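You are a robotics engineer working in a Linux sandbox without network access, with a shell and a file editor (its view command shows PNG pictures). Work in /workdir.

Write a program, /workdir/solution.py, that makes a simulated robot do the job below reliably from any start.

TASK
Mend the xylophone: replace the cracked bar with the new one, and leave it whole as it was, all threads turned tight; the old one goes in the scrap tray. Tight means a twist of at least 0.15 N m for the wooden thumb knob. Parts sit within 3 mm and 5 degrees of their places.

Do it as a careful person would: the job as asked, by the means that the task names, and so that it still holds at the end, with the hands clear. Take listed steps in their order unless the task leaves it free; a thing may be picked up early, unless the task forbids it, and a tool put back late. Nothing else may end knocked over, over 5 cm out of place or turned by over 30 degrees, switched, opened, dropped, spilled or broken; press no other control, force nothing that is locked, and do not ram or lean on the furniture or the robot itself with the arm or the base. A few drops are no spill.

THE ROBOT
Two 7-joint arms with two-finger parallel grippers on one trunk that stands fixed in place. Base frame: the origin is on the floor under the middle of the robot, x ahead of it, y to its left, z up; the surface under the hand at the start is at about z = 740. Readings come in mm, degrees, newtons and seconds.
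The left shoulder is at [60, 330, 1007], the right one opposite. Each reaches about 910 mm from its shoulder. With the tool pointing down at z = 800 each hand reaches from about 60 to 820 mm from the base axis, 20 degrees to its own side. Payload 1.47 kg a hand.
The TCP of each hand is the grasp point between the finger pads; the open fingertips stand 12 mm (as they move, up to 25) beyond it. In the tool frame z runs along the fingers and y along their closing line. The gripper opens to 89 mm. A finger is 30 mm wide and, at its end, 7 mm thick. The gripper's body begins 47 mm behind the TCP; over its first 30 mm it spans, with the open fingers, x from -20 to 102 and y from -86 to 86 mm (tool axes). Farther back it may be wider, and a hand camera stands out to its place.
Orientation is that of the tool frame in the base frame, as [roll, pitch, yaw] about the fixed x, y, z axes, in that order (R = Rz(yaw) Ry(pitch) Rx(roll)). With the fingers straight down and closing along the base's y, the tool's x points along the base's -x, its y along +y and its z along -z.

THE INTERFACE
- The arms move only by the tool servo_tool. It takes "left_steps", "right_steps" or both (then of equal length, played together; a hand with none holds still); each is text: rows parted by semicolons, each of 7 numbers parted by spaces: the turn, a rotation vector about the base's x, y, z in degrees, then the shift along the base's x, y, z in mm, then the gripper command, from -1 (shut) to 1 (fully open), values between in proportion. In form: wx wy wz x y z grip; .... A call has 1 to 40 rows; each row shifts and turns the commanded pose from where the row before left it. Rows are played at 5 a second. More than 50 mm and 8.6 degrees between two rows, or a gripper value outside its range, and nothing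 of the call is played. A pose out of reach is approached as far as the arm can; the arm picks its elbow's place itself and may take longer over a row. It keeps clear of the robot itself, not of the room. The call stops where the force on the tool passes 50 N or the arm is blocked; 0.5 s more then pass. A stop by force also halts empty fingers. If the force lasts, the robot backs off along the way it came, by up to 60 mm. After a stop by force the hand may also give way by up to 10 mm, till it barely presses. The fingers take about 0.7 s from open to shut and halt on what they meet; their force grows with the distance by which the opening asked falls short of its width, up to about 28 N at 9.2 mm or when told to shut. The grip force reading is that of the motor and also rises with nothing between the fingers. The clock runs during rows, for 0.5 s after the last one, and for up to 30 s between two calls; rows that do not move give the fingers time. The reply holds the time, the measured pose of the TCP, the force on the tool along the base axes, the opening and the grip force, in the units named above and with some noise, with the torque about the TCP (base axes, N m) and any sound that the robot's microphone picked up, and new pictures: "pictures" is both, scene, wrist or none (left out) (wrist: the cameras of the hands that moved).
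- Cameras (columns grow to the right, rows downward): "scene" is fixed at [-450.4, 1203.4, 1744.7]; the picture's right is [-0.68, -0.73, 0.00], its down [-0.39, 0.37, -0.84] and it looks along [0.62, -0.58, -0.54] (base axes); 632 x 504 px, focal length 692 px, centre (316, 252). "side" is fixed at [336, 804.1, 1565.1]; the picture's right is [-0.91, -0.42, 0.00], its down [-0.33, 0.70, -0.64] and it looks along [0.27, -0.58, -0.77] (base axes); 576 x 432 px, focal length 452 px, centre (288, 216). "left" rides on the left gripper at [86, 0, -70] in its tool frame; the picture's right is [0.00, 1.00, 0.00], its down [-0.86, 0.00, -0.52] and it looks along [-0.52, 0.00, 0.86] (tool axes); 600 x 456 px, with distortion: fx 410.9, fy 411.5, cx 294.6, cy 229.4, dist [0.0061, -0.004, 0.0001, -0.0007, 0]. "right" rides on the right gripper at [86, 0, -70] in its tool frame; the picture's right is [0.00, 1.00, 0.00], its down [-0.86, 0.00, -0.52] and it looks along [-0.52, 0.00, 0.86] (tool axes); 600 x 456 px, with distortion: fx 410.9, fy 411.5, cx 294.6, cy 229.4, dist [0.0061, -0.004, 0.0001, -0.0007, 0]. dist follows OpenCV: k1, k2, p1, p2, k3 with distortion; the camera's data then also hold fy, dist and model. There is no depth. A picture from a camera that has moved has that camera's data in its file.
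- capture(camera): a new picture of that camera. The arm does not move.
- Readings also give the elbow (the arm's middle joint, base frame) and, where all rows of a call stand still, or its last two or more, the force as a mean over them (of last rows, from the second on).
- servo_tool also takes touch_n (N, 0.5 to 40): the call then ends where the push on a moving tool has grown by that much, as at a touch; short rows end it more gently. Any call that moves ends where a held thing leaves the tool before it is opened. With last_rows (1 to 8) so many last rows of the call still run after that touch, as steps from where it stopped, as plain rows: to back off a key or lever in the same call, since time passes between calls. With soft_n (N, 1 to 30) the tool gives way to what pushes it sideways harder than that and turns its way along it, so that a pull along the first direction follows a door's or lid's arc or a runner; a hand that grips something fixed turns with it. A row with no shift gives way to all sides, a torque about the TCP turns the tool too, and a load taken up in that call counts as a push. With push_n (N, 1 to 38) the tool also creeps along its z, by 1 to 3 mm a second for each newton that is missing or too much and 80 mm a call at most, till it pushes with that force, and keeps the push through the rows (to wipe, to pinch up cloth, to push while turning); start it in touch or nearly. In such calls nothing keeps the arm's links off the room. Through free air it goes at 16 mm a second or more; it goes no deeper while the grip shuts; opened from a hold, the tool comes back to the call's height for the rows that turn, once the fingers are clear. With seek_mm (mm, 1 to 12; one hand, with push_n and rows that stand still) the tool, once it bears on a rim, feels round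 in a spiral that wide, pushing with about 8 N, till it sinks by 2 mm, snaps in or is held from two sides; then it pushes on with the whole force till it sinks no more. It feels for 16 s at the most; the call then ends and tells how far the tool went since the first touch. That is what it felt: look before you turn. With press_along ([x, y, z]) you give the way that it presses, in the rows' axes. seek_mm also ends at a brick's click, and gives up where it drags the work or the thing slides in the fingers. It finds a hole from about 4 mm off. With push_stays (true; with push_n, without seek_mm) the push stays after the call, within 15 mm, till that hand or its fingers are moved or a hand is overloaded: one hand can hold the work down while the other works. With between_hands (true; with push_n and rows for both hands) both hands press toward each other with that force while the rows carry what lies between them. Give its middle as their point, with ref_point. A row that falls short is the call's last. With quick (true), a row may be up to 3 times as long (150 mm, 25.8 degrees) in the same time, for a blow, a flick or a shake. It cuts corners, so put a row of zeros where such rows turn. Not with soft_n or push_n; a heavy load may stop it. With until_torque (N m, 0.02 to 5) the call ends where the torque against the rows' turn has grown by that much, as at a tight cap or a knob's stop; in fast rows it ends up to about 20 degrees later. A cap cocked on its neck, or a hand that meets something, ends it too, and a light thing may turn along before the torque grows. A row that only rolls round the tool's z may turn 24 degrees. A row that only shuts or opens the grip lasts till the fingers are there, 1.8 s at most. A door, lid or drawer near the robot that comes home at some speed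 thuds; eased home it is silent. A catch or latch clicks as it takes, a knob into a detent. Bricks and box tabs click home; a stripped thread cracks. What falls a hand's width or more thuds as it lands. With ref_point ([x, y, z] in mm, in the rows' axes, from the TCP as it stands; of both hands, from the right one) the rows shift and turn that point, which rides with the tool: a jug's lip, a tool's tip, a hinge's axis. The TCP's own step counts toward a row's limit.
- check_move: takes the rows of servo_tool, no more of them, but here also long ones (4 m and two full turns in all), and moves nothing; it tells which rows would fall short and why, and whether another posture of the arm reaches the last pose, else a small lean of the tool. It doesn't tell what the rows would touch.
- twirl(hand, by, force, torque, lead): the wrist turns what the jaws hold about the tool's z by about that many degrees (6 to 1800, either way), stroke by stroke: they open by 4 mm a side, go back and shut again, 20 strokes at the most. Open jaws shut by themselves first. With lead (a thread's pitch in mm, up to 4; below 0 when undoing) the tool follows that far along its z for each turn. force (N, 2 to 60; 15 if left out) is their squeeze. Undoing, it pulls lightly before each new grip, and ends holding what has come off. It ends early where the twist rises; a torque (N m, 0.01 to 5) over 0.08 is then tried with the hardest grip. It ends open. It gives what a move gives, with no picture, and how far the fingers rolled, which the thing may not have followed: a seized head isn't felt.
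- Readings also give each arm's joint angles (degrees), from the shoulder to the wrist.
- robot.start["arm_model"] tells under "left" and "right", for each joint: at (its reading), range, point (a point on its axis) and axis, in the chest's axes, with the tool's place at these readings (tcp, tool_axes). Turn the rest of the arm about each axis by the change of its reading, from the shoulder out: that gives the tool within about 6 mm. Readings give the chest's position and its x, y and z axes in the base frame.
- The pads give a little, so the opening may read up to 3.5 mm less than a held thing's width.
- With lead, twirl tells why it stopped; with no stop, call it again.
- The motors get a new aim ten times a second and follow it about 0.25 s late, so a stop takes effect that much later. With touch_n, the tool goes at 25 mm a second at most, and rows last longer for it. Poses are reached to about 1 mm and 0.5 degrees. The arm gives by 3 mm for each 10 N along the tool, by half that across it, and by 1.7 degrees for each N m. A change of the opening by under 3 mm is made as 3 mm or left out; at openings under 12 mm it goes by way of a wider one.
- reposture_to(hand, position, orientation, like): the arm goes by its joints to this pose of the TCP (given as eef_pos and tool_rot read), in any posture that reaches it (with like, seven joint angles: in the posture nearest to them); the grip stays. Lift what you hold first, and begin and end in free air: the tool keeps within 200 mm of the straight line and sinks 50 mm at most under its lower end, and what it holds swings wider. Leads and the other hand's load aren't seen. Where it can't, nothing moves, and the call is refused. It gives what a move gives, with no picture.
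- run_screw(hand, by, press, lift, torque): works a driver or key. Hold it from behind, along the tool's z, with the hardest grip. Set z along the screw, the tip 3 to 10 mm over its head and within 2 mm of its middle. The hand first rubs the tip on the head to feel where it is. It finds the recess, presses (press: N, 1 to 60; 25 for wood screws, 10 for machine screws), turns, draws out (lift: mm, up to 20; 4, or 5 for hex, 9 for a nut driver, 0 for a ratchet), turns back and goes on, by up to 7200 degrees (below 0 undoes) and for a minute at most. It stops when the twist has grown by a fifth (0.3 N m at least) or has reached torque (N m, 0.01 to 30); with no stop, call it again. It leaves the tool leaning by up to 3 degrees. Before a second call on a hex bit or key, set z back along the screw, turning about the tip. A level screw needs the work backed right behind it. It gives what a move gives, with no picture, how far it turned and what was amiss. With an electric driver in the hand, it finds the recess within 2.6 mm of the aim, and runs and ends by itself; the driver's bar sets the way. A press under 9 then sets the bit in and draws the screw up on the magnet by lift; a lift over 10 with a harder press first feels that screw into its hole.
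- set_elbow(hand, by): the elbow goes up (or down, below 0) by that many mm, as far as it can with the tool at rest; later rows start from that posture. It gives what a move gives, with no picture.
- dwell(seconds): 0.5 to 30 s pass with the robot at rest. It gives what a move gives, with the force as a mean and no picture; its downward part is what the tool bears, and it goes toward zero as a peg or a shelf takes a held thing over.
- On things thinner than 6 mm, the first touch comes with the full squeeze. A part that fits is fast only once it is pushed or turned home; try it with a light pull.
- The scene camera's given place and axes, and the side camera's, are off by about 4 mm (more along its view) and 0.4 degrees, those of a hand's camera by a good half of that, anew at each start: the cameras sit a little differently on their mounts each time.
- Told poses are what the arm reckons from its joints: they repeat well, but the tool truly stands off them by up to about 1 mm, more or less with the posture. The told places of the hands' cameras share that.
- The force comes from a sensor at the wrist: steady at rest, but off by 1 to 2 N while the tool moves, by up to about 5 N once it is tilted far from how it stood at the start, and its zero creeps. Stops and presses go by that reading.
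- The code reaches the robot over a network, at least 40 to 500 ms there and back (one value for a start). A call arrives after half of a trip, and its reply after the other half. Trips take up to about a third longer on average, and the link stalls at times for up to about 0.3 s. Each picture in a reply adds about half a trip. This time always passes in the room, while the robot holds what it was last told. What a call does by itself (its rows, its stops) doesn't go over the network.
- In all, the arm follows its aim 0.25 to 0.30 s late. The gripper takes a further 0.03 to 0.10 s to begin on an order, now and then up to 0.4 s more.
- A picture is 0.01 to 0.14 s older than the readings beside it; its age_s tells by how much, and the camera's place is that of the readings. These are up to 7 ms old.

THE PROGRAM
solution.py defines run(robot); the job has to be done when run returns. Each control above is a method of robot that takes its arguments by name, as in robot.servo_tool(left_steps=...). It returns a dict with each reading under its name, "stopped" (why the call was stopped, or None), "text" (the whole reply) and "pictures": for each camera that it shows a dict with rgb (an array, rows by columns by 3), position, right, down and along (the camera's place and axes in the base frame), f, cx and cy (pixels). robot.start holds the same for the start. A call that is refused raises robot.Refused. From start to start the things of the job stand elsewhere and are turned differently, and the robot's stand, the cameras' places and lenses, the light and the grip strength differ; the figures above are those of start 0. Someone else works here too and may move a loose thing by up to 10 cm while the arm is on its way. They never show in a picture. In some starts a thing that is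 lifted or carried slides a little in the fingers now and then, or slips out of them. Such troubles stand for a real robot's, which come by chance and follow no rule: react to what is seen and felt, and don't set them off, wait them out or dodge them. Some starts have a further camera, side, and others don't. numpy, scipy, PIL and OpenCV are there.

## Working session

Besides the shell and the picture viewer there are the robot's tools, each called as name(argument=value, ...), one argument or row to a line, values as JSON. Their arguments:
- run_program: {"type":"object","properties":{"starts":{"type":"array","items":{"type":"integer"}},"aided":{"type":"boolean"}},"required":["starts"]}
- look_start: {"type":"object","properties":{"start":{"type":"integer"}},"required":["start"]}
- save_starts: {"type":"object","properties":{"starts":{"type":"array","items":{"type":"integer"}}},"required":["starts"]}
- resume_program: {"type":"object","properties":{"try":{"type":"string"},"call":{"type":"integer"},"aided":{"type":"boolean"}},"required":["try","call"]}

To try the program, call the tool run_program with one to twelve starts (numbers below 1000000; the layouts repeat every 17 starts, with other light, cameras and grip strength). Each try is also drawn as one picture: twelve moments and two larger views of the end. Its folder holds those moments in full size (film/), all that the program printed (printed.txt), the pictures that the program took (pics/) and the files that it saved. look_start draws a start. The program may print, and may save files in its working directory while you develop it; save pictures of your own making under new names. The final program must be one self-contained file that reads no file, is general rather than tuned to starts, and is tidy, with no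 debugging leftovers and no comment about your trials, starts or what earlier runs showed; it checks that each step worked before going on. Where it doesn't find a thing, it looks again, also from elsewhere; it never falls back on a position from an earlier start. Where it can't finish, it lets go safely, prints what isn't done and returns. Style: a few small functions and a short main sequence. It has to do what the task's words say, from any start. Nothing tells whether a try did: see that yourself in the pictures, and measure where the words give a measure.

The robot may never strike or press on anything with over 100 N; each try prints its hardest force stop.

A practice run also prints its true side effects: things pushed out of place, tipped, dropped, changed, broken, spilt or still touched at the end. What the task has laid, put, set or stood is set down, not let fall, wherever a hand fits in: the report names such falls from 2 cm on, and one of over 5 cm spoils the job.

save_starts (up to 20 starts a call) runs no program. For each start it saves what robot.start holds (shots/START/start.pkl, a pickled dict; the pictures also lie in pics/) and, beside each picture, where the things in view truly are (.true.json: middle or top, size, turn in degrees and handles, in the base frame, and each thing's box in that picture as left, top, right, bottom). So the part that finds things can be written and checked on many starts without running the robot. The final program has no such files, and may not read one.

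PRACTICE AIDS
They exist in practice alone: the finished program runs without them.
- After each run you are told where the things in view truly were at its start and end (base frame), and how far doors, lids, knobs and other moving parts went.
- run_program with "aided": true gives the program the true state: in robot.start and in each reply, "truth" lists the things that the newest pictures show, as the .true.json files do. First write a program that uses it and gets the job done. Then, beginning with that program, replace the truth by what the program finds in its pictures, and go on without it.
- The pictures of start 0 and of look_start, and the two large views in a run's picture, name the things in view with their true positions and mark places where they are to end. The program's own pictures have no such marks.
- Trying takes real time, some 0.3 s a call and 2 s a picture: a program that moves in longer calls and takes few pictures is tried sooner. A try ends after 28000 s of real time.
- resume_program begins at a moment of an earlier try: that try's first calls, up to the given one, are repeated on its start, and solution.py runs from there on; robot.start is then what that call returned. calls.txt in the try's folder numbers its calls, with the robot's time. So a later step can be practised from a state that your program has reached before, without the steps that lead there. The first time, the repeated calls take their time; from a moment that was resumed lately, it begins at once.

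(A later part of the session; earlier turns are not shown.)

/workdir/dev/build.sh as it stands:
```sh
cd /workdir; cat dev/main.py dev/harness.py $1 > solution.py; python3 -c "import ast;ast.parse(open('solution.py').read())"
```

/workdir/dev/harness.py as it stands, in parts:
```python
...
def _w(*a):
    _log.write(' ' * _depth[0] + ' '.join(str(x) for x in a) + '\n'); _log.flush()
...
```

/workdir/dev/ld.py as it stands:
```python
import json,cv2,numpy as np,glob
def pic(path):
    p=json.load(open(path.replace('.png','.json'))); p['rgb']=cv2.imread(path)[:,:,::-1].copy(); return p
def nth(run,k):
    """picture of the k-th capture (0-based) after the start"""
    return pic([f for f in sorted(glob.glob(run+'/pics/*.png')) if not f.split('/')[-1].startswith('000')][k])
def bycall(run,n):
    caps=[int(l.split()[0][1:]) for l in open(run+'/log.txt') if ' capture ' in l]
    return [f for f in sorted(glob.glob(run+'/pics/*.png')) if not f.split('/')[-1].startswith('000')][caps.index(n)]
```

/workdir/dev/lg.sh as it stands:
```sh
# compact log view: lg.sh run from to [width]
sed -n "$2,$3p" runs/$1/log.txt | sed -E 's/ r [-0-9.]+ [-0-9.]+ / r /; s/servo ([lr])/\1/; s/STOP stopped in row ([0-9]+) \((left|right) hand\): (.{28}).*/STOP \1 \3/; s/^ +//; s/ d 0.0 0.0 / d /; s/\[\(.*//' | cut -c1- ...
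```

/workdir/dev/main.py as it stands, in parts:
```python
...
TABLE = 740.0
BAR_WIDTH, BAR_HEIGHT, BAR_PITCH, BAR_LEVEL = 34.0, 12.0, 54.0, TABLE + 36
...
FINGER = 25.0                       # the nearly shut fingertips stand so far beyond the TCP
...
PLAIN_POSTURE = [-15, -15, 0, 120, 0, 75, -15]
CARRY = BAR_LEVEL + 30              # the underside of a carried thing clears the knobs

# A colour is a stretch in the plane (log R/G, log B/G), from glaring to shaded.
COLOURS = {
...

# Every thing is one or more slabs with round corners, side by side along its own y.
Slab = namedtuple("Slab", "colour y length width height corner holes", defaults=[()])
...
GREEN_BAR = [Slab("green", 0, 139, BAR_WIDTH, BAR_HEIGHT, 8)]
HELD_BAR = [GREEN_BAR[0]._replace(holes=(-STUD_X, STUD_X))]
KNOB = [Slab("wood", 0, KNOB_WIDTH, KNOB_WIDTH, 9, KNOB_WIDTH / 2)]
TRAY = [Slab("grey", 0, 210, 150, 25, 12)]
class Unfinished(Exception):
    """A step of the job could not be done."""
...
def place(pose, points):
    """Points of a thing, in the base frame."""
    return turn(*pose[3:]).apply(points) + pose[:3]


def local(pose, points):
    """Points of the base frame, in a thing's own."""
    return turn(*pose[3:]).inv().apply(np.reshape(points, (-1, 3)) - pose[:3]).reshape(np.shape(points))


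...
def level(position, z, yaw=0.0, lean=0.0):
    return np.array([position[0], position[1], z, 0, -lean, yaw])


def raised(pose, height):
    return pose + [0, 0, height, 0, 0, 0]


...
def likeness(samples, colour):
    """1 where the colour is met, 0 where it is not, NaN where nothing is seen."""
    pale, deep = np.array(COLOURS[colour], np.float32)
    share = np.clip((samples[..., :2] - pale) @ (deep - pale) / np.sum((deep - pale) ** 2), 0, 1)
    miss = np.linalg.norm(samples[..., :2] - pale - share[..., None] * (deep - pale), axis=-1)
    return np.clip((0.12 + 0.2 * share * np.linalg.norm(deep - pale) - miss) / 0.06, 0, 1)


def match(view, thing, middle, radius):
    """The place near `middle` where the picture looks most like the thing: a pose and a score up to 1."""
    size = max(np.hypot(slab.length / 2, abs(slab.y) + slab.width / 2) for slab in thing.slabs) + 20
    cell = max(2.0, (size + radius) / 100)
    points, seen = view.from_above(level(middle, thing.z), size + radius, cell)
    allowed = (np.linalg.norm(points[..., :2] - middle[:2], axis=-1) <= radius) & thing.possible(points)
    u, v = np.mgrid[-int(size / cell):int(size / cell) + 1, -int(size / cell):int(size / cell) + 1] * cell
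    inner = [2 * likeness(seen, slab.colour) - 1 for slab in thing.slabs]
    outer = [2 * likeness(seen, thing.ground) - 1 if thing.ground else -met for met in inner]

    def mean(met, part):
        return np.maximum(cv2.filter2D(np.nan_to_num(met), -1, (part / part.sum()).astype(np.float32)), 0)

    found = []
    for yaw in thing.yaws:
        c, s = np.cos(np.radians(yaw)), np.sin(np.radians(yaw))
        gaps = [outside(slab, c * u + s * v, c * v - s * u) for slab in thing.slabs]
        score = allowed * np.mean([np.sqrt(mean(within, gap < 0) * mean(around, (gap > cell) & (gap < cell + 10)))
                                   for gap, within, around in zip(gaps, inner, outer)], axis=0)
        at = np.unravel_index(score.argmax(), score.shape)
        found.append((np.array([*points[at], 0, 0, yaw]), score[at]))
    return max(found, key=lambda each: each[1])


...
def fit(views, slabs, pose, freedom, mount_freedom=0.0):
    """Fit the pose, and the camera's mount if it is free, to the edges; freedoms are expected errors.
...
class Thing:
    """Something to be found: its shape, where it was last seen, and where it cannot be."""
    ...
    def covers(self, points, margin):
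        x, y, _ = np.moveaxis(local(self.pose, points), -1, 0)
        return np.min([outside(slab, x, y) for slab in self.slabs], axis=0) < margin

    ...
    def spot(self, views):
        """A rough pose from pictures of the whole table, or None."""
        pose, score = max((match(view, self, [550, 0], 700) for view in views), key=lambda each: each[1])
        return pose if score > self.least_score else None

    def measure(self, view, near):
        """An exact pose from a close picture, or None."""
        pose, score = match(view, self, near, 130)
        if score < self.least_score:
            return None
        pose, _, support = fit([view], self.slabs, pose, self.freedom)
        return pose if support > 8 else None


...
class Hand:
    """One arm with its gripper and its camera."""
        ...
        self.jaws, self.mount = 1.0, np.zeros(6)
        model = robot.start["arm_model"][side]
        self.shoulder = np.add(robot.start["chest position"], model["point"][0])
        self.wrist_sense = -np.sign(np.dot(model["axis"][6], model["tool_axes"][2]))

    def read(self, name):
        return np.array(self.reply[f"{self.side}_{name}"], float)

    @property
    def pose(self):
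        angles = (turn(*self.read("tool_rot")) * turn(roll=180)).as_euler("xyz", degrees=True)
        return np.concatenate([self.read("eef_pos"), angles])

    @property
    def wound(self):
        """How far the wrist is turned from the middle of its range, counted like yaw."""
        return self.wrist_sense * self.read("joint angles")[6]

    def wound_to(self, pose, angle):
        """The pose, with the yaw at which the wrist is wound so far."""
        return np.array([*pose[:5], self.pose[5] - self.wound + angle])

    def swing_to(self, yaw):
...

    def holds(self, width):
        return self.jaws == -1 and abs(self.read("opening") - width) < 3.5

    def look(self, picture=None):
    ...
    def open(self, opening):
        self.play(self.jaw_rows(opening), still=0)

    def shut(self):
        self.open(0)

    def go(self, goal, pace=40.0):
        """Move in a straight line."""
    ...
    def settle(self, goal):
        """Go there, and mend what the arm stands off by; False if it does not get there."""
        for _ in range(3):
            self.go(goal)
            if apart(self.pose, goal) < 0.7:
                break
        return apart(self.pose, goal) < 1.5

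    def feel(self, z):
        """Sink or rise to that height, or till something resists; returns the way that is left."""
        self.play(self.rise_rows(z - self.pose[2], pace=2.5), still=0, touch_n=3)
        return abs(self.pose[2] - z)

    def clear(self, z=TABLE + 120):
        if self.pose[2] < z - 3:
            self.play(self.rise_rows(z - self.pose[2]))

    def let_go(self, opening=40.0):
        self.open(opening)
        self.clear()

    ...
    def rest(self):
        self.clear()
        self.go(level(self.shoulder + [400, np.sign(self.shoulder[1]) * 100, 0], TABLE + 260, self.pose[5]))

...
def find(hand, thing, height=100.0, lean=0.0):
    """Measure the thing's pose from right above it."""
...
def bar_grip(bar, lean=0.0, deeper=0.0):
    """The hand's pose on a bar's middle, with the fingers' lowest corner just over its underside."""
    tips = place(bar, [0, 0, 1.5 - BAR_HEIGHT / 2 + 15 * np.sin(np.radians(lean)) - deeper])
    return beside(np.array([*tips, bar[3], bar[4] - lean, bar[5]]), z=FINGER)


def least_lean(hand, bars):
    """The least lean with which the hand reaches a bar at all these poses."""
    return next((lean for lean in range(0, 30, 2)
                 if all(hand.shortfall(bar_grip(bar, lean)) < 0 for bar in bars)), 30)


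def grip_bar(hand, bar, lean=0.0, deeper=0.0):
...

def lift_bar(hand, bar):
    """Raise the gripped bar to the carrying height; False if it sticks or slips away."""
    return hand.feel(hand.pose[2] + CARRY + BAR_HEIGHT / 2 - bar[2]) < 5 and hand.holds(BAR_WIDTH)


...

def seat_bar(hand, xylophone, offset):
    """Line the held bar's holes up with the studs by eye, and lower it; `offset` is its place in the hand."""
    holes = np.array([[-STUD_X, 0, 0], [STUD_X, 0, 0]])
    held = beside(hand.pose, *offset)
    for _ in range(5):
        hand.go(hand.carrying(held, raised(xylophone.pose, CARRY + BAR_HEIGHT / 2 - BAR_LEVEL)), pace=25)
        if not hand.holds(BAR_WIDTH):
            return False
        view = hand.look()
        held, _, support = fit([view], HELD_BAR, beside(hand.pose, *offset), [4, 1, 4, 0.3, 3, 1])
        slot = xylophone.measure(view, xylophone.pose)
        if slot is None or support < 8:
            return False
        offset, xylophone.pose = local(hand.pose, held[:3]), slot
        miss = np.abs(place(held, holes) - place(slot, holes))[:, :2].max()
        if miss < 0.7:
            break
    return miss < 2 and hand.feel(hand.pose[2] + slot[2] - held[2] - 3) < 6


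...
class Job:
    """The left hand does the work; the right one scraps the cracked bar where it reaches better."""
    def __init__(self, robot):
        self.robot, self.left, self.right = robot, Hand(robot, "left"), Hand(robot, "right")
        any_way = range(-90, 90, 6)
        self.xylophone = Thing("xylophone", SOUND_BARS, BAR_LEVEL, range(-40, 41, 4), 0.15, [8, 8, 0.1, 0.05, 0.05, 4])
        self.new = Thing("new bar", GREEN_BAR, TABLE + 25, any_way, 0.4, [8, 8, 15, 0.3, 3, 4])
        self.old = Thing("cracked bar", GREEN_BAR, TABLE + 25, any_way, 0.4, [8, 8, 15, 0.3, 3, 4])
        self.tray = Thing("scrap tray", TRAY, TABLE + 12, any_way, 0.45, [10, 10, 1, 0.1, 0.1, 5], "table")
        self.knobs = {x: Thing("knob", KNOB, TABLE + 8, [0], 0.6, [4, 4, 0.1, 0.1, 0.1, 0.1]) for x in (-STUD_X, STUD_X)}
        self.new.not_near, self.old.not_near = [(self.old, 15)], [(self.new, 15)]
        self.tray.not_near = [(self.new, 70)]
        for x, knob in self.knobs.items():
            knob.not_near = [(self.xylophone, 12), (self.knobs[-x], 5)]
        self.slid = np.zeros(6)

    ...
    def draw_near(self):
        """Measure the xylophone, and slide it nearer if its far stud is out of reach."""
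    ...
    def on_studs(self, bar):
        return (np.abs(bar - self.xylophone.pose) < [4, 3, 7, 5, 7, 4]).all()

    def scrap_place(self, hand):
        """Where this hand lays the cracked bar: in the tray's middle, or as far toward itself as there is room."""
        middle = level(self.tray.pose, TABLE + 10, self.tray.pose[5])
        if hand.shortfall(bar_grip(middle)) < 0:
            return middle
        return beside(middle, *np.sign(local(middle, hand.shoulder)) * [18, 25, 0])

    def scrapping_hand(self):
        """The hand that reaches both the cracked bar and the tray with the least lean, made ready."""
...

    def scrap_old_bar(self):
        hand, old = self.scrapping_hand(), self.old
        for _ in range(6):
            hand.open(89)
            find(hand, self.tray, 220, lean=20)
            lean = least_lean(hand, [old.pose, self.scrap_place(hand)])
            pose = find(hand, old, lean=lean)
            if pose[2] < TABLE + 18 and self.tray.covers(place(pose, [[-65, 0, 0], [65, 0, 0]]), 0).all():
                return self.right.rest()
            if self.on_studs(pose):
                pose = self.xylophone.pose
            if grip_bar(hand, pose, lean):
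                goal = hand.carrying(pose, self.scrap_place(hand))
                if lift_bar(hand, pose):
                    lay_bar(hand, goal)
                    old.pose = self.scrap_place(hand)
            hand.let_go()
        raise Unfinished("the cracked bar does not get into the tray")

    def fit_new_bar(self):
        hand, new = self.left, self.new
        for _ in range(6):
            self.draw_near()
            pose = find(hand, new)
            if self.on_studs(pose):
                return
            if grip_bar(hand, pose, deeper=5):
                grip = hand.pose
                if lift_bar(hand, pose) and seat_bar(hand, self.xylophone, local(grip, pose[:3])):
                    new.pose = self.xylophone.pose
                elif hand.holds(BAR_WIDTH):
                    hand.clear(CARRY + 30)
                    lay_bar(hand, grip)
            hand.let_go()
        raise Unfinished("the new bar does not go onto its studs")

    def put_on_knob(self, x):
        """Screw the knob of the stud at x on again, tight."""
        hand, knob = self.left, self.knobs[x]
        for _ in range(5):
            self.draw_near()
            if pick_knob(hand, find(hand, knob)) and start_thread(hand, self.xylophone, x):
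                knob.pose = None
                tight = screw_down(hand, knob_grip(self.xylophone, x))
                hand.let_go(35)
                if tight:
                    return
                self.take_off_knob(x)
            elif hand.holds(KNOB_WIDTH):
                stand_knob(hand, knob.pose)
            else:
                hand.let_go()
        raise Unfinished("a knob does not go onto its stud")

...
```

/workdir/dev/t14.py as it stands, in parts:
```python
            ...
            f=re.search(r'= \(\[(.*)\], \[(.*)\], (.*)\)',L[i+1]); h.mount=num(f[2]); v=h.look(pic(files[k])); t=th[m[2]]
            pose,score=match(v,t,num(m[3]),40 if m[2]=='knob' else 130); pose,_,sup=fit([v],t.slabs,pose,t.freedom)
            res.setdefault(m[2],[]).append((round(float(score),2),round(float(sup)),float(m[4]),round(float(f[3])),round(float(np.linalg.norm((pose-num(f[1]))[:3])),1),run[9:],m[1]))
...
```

View /workdir/dev/m.png

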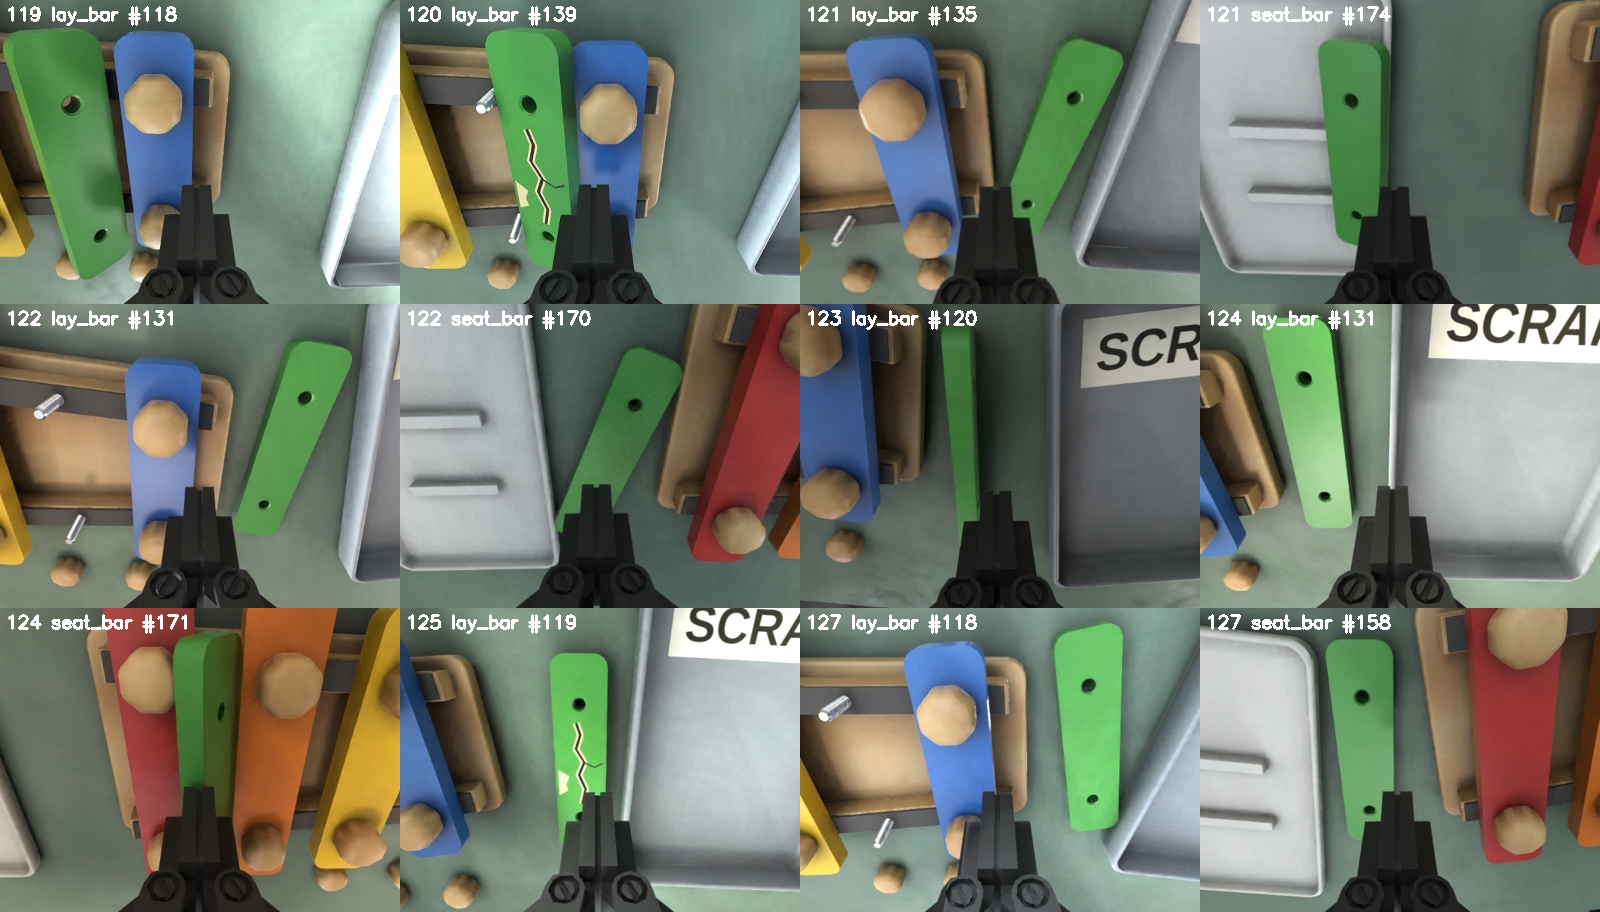

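```bash
cd /workdir; for r in 125 121; do n=$(grep -n 'DROP' runs/022_start$r/log.txt | tail -1 | cut -d: -f1); echo == $r; sh dev/lg.sh 022_start$r $n $((n+42)) 200 | grep -v 'match\|^> find\|^< find\|capture left $\|capture right $\|draw_near\|red, or' | sed -E 's/ J [-0-9 ]+F/ F/'; done
```

```text
== 125
DROP lay_bar 0.69 [641.9 -64.6 835.5   0.4  -9.9  -6.9]
#117 283.2 l 1 d 0.0 0.0 | p 641.9 -64.5 835.7 r -6.9 F -0.1 0.4 -0.3 T -0.01 op 0.0 
#118 capture scene 
TRUTH 
< lay_bar  = None
#120 284.9 l 1 d 0.0 0.0 | p 641.9 -64.5 835.6 r -6.9 F -0.1 0.4 -0.3 T -0.01 op 40.0 
#121 286.0 l 2 d 24.4 0.0 | p 641.8 -64.6 860.4 r -6.9 F -0.2 0.4 -0.1 T -0.01 op 40.0 
#122 287.3 l 1 d 0.0 0.0 | p 641.7 -64.5 860.1 r -6.9 F -0.4 0.6 -0.4 T -0.01 op 88.8 
#123 288.9 l 5 d -67.4 -83.7 101.0 -2.8 | p 574.5 -147.9 961.2 r -9.6 F -0.3 0.6 -0.3 T -0.02 op 88.8 
< fit ((pic124), (grey)) = ([ 648.6 -160.6 754.3 0. 0. -9.7], [ 0.4 2. 2.3 0.1 -0. -0. ], 72.00)
< least_lean (left, ([ 634.9 -133.1 750. 0. -0. -9.7], [ 635.1 -132.9 750. 0. -0. -9.7])) = 10
#125 291.2 l 5 d 43.3 17.7 -112.7 -0.0 | p 617.7 -130.6 848.5 r -9.6 F -0.3 0.4 0.0 T -0.01 op 88.8 
< fit ((pic126), (green)) = ([648.2 -53.7 745.4 0. 1. -6.7], [ 0.4 2. 2.3 0.1 -0. -0. ], 24.26)
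#127 293.3 l 4 d 13.2 78.9 -4.6 2.9 | p 631.1 -50.7 843.6 r -6.9 F -0.3 0.3 -0.4 T -0.01 op 88.8 
< fit ((pic128), (green)) = ([648.1 -54. 747.1 0. -1.3 -7. ], [ 0.4 2. 2.3 0.1 -0. -0. ], 36.00)
> grip_bar (left, [648.1 -54. 747.1 0. -1.3 -7. ], 10) 
#129 295.1 l 1 d 0.0 0.0 | p 631.0 -51.0 843.5 r -6.9 F -0.3 0.2 -0.4 T -0.01 op 40.0 
#130 296.4 l 3 d 12.3 -2.4 -40.7 -0.1 | p 642.7 -53.9 802.6 r -6.9 F -0.2 0.7 -0.4 T -0.02 op 40.0 
#131 297.4 l 2 d 0.6 0.5 0.2 -0.1 | p 643.5 -53.2 802.6 r -6.9 F 0.2 0.2 -0.3 T -0.01 op 40.0 
#132 300.3 l 14 d -32.8 0.0 | p 644.1 -53.0 784.1 r -6.9 F -0.2 0.6 0.0 T -0.01 op 40.0 STOP 11 the force on the tool change
< grip_bar  = False
#133 301.2 l 1 d 0.0 0.0 | p 644.2 -53.0 784.1 r -6.9 F -0.3 0.7 -0.4 T -0.02 op 40.0 
#134 302.8 l 5 d 75.9 0.0 | p 643.7 -53.4 859.6 r -6.9 F -0.3 0.3 -0.5 T 0.0 op 40.0 
#135 304.1 l 1 d 0.0 0.0 | p 643.8 -53.4 859.8 r -6.9 F -0.3 0.3 -0.4 T 0.0 op 88.8 
#136 305.9 l 5 d -69.3 -94.5 101.2 -2.8 | p 573.9 -147.4 961.3 r -9.6 F -0.2 0.7 -0.8 T -0.03 op 88.8 
< fit ((pic137), (grey)) = ([ 649.6 -161.2 754.2 0. 0. -9.8], [ 0.4 2. 2.3 0.1 -0. -0. ], 72.00)
< least_lean (left, ([648.1 -54. 747.1 0. -1.3 -7. ], [ 636.1 -133.5 750. 0. -0. -9.8])) = 10
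== 121
DROP seat_bar 0.23 [603.2 237.2 828.   -0.1  -0.3  -8.3]
#172 395.2 l 1 d 0.0 0.0 | p 603.1 237.3 828.0 r -8.3 F 0.1 -0.3 -0.5 T -0.01 op 0.0 
#173 capture scene 
TRUTH 
< seat_bar  = False
#175 397.2 l 1 d 0.0 0.0 | p 603.1 237.3 828.0 r -8.3 F -0.1 -0.2 -0.4 T -0.01 op 40.1 
#176 398.6 l 3 d 32.0 0.0 | p 603.0 237.7 860.2 r -8.3 F 0.0 -0.3 -0.4 T -0.02 op 40.1 
#177 401.2 l 9 d 4.3 -284.6 15.8 9.1 | p 606.5 -47.0 875.7 r 0.9 F -0.4 -0.3 -0.6 T -0.01 op 40.1 
#179 404.9 l 10 d -4.8 355.7 -18.4 -11.4 | p 602.1 308.7 858.3 r -10.6 F -0.2 -0.4 -0.6 T -0.01 op 40.1 
< fit ((pic180), (green)) = ([603.4 260.6 751.9 -0. 0.6 -10.6], [-1.2 2.7 0.5 0.1 -0. 0. ], 18.01)
#181 406.8 l 3 d 1.3 -48.1 -6.4 -0.0 | p 603.3 260.2 851.7 r -10.6 F -0.2 0.0 -0.7 T -0.01 op 40.1 
< fit ((pic182), (green)) = ([603.3 260.7 757.8 -0. -0.5 -10.5], [-1.2 2.7 0.5 0.1 -0. 0. ], 18.93)
> grip_bar (left, [603.3 260.7 757.8 -0. -0.5 -10.5]) {'deeper': 5}
#183 408.4 l 1 d 0.0 0.0 | p 603.2 260.4 851.7 r -10.6 F 0.0 -0.1 -0.7 T -0.02 op 40.1 
#184 409.8 l 3 d -0.0 0.3 -45.4 0.1 | p 603.6 260.8 806.1 r -10.6 F -0.3 -0.1 -0.4 T -0.01 op 40.1 
#185 413.7 l 14 d -32.8 0.0 | p 604.1 260.6 776.0 r -10.6 F -0.2 -0.3 -0.4 T 0.0 op 40.1 STOP 14 the force on the tool change
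#186 414.9 l 1 d 0.0 0.0 | p 604.4 260.1 776.8 r -10.6 F -0.1 -0.3 1.6 T 0.01 op 35.9 
< grip_bar  = True
> lift_bar (left, [603.3 260.7 757.8 -0. -0.5 -10.5]) 
#187 420.0 l 22 d 54.2 0.0 | p 604.0 261.0 830.9 r -10.6 F -0.1 -0.3 -0.9 T -0.02 op 35.9 
< lift_bar  = True
> seat_bar (left, xylophone, [ -1.3 0.4 -19. ]) 
#188 423.6 l 14 d 4.4 -308.4 0.2 11.4 | p 606.9 -47.1 831.0 r 0.6 F -0.4 -0.2 -0.7 T -0.01 op 35.9 
< fit ((pic189), (green)) = ([606.8 -46.7 810.8 -0.2 0.2 0.7], [-1.2 2.7 0.5 0.1 -0. 0. ], 27.49)
#190 428.0 l 16 d -37.9 0.0 | p 607.8 -46.5 806.7 r 0.8 F 0.2 0.5 -0.3 T 0.1 op 35.9 STOP 12 the force on the tool change
< seat_bar  = False
```

```bash
cd /workdir; for r in 119 120 123 124; do n=$(grep -n 'DROP' runs/022_start$r/log.txt | tail -1 | cut -d: -f1); echo == $r; sh dev/lg.sh 022_start$r $n $((n+75)) 200 | grep 'green\|cracked bar) =\|new bar) =\|STOP\|_bar  =\|grip_bar (\|op [0-3][0-9]*\.' | sed -E 's/ J [-0-9 ]+F/ F/; s/\], \[[-0-9. ]+\], /] /' | head -14; done; grep -n -i 'resum\|pickle' dev/e_reach.py | head; cat dev/e_reach.py | head -30
```

```text
== 119
#116 276.9 l 1 d 0.0 0.0 | p 635.0 128.7 832.2 r 1.5 F 0.0 0.0 0.1 T 0.0 op 0.0 
< lay_bar  = None
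#119 278.3 l 1 d 0.0 0.0 | p 634.9 128.7 832.2 r 1.5 F 0.0 0.1 0.1 T 0.01 op 39.9 
#120 279.5 l 3 d 27.8 0.0 | p 635.7 129.0 860.5 r 1.5 F 0.1 0.0 -0.1 T 0.01 op 39.9 
< match (pic125, cracked bar) = ([725.9 -68.3 765. 0. 0. -84. ], 0.00)
< match (pic126, cracked bar) = ([660.8 150.4 765. 0. 0. -6. ], 0.33)
< match (pic127, cracked bar) = ([629.2 221.6 765. 0. 0. 0. ], 0.91)
< match (pic130, cracked bar) = ([631.4 184. 765. 0. 0. 0. ], 0.89)
< fit ((pic130), (green)) = ([633.3 181.6 750. 0. 0.3 0.1] 12.84)
< match (pic132, cracked bar) = ([633.3 190.5 765. 0. 0. 0. ], 0.84)
< fit ((pic132), (green)) = ([635.3 189.1 778.6 0. 0. 0. ] 13.84)
> grip_bar (left, [635.3 189.1 778.6 0. 0. 0. ], 0) 
#133 292.1 l 1 d 0.0 0.0 | p 633.5 181.7 849.3 r 0.2 F -0.1 0.3 0.1 T 0.0 op 39.9 
#134 293.1 l 2 d 1.8 7.4 -17.2 -0.2 | p 635.1 188.5 832.6 r 0.2 F 0.0 0.1 0.1 T 0.01 op 39.9 
== 120
#137 358.1 r 1 d 0.0 0.0 | p 654.3 -14.8 832.1 r 0.0 F 0.0 0.0 0.5 T -0.02 op 0.0 
< lay_bar  = None
#140 360.8 r 1 d 0.0 0.0 | p 654.3 -14.8 832.1 r -0.1 F 0.2 -0.2 0.2 T -0.02 op 39.9 
#141 362.3 r 3 d 27.9 0.0 | p 654.9 -15.1 860.0 r 0.0 F 0.1 0.2 0.2 T -0.01 op 39.9 
< match (pic146, cracked bar) = ([ 758.2 -138.7 765. 0. 0. 84. ], 0.00)
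< match (pic147, cracked bar) = ([ 304.6 -348.3 765. 0. 0. -18. ], 0.00)
< match (pic148, cracked bar) = ([660.8 0. 765. 0. 0. 6. ], 0.77)
< match (pic151, cracked bar) = ([654.2 13.3 765. 0. 0. 0. ], 0.79)
< fit ((pic151), (green)) = ([654.1 12.7 769.1 -0. 1.2 0.9] 14.83)
> grip_bar (right, [654.1 12.7 769.1 -0. 1.2 0.9], 0) 
#152 377.2 r 1 d 0.0 0.0 | p 660.3 0.1 865.6 r 6.3 F 0.5 0.0 0.4 T -0.01 op 39.9 
#153 378.7 r 3 d -5.8 12.6 -43.0 -5.4 | p 654.3 13.5 822.5 r 1.0 F 0.6 0.1 0.2 T -0.01 op 39.9 
#154 380.0 r 2 d 0.2 -0.7 0.1 -0.1 | p 655.0 12.0 822.6 r 1.0 F 0.4 0.2 0.7 T -0.01 op 39.9 
#155 381.3 r 2 d -0.5 0.8 -0.0 -0.1 | p 655.1 13.6 822.5 r 0.5 F 0.4 0.3 0.1 T -0.01 op 39.9 
== 123
#118 286.2 l 1 d 0.0 0.0 | p 549.6 -78.7 833.5 r 9.3 F 0.3 0.5 0.4 T 0.01 op 0.0 
< lay_bar  = None
< match (pic127, cracked bar) = ([546.1 -63.6 765. 0. 0. 12. ], 0.53)
< fit ((pic127), (green)) = ([550.4 -57.4 760.9 0. 0.5 9.1] 7.00)
< match (pic128, cracked bar) = ([542.1 -55.4 765. 0. 0. 6. ], 0.85)
< match (pic131, cracked bar) = ([639.6 -28.8 765. 0. 0. -84. ], 0.00)
< match (pic132, cracked bar) = ([550. -63.3 765. 0. 0. 12. ], 0.72)
< match (pic134, cracked bar) = ([647.5 -41.2 765. 0. 0. -78. ], 0.00)
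< match (pic138, cracked bar) = ([550. -63.3 765. 0. 0. 6. ], 0.81)
< match (pic140, cracked bar) = ([645.3 -34.5 765. 0. 0. -84. ], 0.00)
< match (pic143, cracked bar) = ([550. -63.3 765. 0. 0. 6. ], 0.15)
< match (pic145, cracked bar) = ([550. -55.4 765. 0. 0. 6. ], 0.89)
< match (pic147, cracked bar) = ([645.3 -28.8 765. 0. 0. -84. ], 0.00)
< match (pic150, cracked bar) = ([660.8 395.8 765. 0. 0. -12. ], 0.25)
== 124
#169 390.9 l 1 d 0.0 0.0 | p 635.8 201.9 829.9 r -1.7 F 0.5 -1.3 2.1 T 0.04 op 0.0 
< seat_bar  = False
< match (pic177, new bar) = ([512.1 342.7 765. 0. 0. 6. ], 0.00)
< match (pic178, new bar) = ([ 486.7 -688.6 765. 0. 0. -24. ], 0.00)
< match (pic179, new bar) = ([447.1 498.7 765. 0. 0. 30. ], 0.00)
< match (pic183, new bar) = ([ 652.9 -221.6 765. 0. 0. -42. ], 0.25)
< match (pic185, new bar) = ([637.1 221.6 765. 0. 0. -6. ], 0.33)
< match (pic187, new bar) = ([708.3 166.2 765. 0. 0. -48. ], 0.04)
< match (pic189, new bar) = ([676.6 190. 765. 0. 0. 6. ], 0.10)
< match (pic191, new bar) = ([534.2 332.5 765. 0. 0. 6. ], 0.00)

def run(robot):
    job = Job(robot); h = job.left
    def st(tag): _w(tag, h.pose, h.read('joint angles'), h.read('elbow'), h.reply['stopped'], [l for l in h.reply['text'].split('\n') if not l.startswith(('left_', 'right_', 'chest', 'time'))])
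    st('start')
    _w(robot.check_move(left_steps='0 0 0 12 -2 -10 -0.2')['text'][:900])
    h.jaws = -0.2
    h.go(level([697, 36], 837, h.pose[5])); st('go')
    for by in (-40, -40, 80, 40, 40):
        try: h.reply = robot.set_elbow(hand='left', by=by); st('elbow %d' % by)
        except robot.Refused as e: _w('refused', e)
        h.go(level([697, 36], 837, h.pose[5])); st('go')
```

```bash
cd /workdir; cp dev/main.py dev/main_021.py; python3 - <<'E'
s=open('/workdir/dev/main.py').read()
def rep(a,b):
    global s
    assert s.count(a)==1,(s.count(a),a)
    s=s.replace(a,b)
rep("""CARRY = BAR_LEVEL + 30              # the underside of a carried thing clears the knobs
""","""CARRY = BAR_LEVEL + 30              # the underside of a carried thing clears the knobs
SLANTS = [0, 0, 15, -15] * 3        # of the fingers on a fallen bar, attempt by attempt
""")
rep("""# Every thing is one or more slabs with round corners, side by side along its own y.""",
"""# Every thing is one or more slabs with round corners, placed along its own y.""")
rep("""KNOB = [Slab(""","""FALLEN_BAR = [GREEN_BAR[0], GREEN_BAR[0]._replace(width=BAR_HEIGHT, corner=2)]
KNOB = [Slab(""")
rep('''def match(view, thing, middle, radius):
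    """The place near `middle` where the picture looks most like the thing: a pose and a score up to 1."""
    size = max(np.hypot(slab.length / 2, abs(slab.y) + slab.width / 2) for slab in thing.slabs) + 20''',
'''def match(view, thing, slabs, middle, radius):
    """The place near `middle` where the picture looks most like these slabs: a pose and a score up to 1."""
    size = max(np.hypot(slab.length / 2, abs(slab.y) + slab.width / 2) for slab in slabs) + 20''')
rep("inner = [2 * likeness(seen, slab.colour) - 1 for slab in thing.slabs]","inner = [2 * likeness(seen, slab.colour) - 1 for slab in slabs]")
rep("c * v - s * u) for slab in thing.slabs]","c * v - s * u) for slab in slabs]")
rep("match(view, self, [550, 0], 700)","match(view, self, self.slabs, [550, 0], 700)")
rep("""        pose, score = match(view, self, near, 130)
        if score < self.least_score:
            return None
        pose, _, support = fit([view], self.slabs, pose, self.freedom)
        return pose if support > 8 else None
""",'''        pose, score = match(view, self, self.slabs, near, 130)
        if score < self.least_score:
            return None
        pose, _, support = fit([view], self.slabs, pose, self.freedom)
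        return pose if support > 8 else None


class Bar(Thing):
    """A green bar. One that has fallen askew or on its edge is placed only roughly, by its colour."""

    def __init__(self, name):
        super().__init__(name, GREEN_BAR, TABLE + 25, range(-90, 90, 6), 0.4, [8, 8, 15, 0.3, 3, 4])

    def measure(self, view, near):
        pose = super().measure(view, near)
        if pose is not None:
            return pose
        pose, score = match(view, self, FALLEN_BAR, near, 130)
        return pose if score > 0.3 else None
''')
rep("""    def holds(self, width):
        return self.jaws == -1 and abs(self.read("opening") - width) < 3.5
""","""    @property
    def laden(self):
        return self.jaws == -1 and self.read("opening") > 5

    def holds(self, width):
        return self.laden and abs(self.read("opening") - width) < 3.5
""")
rep("def feel(self, z):","def feel(self, z, force=3.0):")
rep("still=0, touch_n=3)","still=0, touch_n=force)")
a=s.index("def lift_bar(hand, bar):"); b=s.index("def seat_bar(")
s=s[:a]+'''def lift_bar(hand, spare=3.0):
    """Raise the gripped bar over the knobs; False if there is none, or it sticks or slips away."""
    return hand.laden and hand.feel(CARRY + FINGER + spare) < 5 and hand.laden


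def lay_bar(hand, goal, lean=0.0):
    """Carry the held bar on a level and set it down; held on edge, it is tipped so as to come to lie flat."""
    on_edge = hand.read("opening") < BAR_WIDTH - 4
    grip = bar_grip(goal + [0, 0, 0, 28 * on_edge, 0, 0], lean)
    hand.go(raised(grip, hand.pose[2] - grip[2]), pace=25)
    if hand.laden:
        hand.feel(grip[2] - 8)
        hand.clear(hand.pose[2] + 8 * on_edge)


def gather_bar(hand, bar, goal, slant, lean=0.0):
    """Take a fallen bar by feel, however it lies, and lay it down at `goal`."""
    grip = bar_grip(level(bar, max(bar[2] - 14, TABLE + 4), bar[5]) + [0, 0, 0, slant, 0, 0], lean)
    hand.open(42)
    if hand.settle(raised(grip, 50)):
        hand.feel(grip[2], force=7)
        hand.shut()
    if lift_bar(hand, spare=25):
        lay_bar(hand, goal, lean)


def leave_bar(hand, bar):
    """Let go. Set down or lost, the bar is to be sought under the hand."""
    bar.pose = level(hand.pose, bar.z, hand.pose[5])
    hand.let_go(42)


'''+s[b:]
rep("""        any_way = range(-90, 90, 6)
""","")
rep("""        self.new = Thing("new bar", GREEN_BAR, TABLE + 25, any_way, 0.4, [8, 8, 15, 0.3, 3, 4])
        self.old = Thing("cracked bar", GREEN_BAR, TABLE + 25, any_way, 0.4, [8, 8, 15, 0.3, 3, 4])
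""","""        self.new, self.old = Bar("new bar"), Bar("cracked bar")
""")
rep("TABLE + 12, any_way, 0.45,","TABLE + 12, range(-90, 90, 6), 0.45,")
a=s.index("    def scrap_old_bar(self):"); b=s.index("    def put_on_knob(")
s=s[:a]+'''    def scrap_old_bar(self):
        hand, old = self.scrapping_hand(), self.old
        for slant in SLANTS:
            hand.open(89)
            find(hand, self.tray, 220, lean=20)
            goal = self.scrap_place(hand)
            lean = least_lean(hand, [old.pose, goal])
            pose = find(hand, old, lean=lean)
            if pose[2] < TABLE + 18 and self.tray.covers(place(pose, [[-65, 0, 0], [65, 0, 0]]), 0).all():
                return self.right.rest()
            if not self.on_studs(pose):
                gather_bar(hand, pose, goal, slant, lean)
            elif grip_bar(hand, self.xylophone.pose, lean) and lift_bar(hand):
                lay_bar(hand, goal, lean)
            leave_bar(hand, old)
        raise Unfinished("the cracked bar does not get into the tray")

    def fit_new_bar(self):
        """Put the new bar on the studs; after a mishap it first goes back to where it was taken."""
        hand, new, home = self.left, self.new, None
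        for slant in SLANTS:
            self.draw_near()
            pose = find(hand, new)
            if grip_bar(hand, pose, deeper=5):
                home = pose if home is None else home
                offset = local(hand.pose, pose[:3])
                if lift_bar(hand) and not seat_bar(hand, self.xylophone, offset) and lift_bar(hand):
                    lay_bar(hand, home)
            leave_bar(hand, new)
            if self.on_studs(find(hand, new)):
                return
            if home is not None:
                gather_bar(hand, new.pose, home, slant)
                leave_bar(hand, new)
        raise Unfinished("the new bar does not go onto its studs")

'''+s[b:]
open('/workdir/dev/main.py','w').write(s)
E
grep -n "def hover" -A7 dev/main.py; sed -i 's/match(v,t,num(m\[3\])/match(v,t,t.slabs,num(m[3])/' dev/t14.py
cat > dev/e_drop.py <<'E'

# ---- development only: let the carried thing fall part way along its path
import zlib as _z
_run2 = run
def run(robot):
    rng = np.random.default_rng(_z.crc32(robot.start['pictures']['scene']['rgb'].tobytes()))
    plan = {'lay_bar': [rng.uniform(0.0, 0.3), rng.uniform(0.2, 0.9)], 'seat_bar': [rng.uniform(0.1, 0.8), rng.uniform(0.6, 1.0)]}
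    import sys
    play = Hand.play
    def dropping(self, rows, still=1, **limits):
        f = sys._getframe(1); who = f.f_back.f_code.co_name if f.f_code.co_name == 'go' else None
        if plan.get(who) and self.jaws == -1:
            share = plan[who].pop(0); k = max(1, int(round(share * len(rows))))
            rows = [list(r) for r in rows[:k]]; rows[-1][6] = 44 / 44.5 - 1
            play(self, rows, still=0); _w('DROP', who, round(share, 2), self.pose)
            self.reply['x'] = 0
            self.open(44); self.reply[self.side + '_opening'] = 0.0; self.jaws = -1
            return False
        return play(self, rows, still, **limits)
    Hand.play = dropping
    Job.put_on_knob = lambda *a: None
    _run2(robot)
E
sh dev/build.sh dev/e_drop.py
```

```text
424:    def hover(self, target, height, lean=0.0):
425-        """Point the fingers at the target from that far off, and look."""
426-        goal = self.within_reach(beside(level(target, target[2], target[5], lean), z=height))
427-        self.clear(min(goal[2], TABLE + 120))
428-        self.go(goal)
429-        return self.look()
430-
431-    def rest(self):
```

```bash
cd /workdir; sed -i 's/    if hand.settle(raised(grip, 50)):/    if hand.settle(raised(grip, CARRY + 10 + FINGER - grip[2])):/' dev/main.py; sh dev/build.sh dev/e_drop.py
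```

```text
(no output)
```

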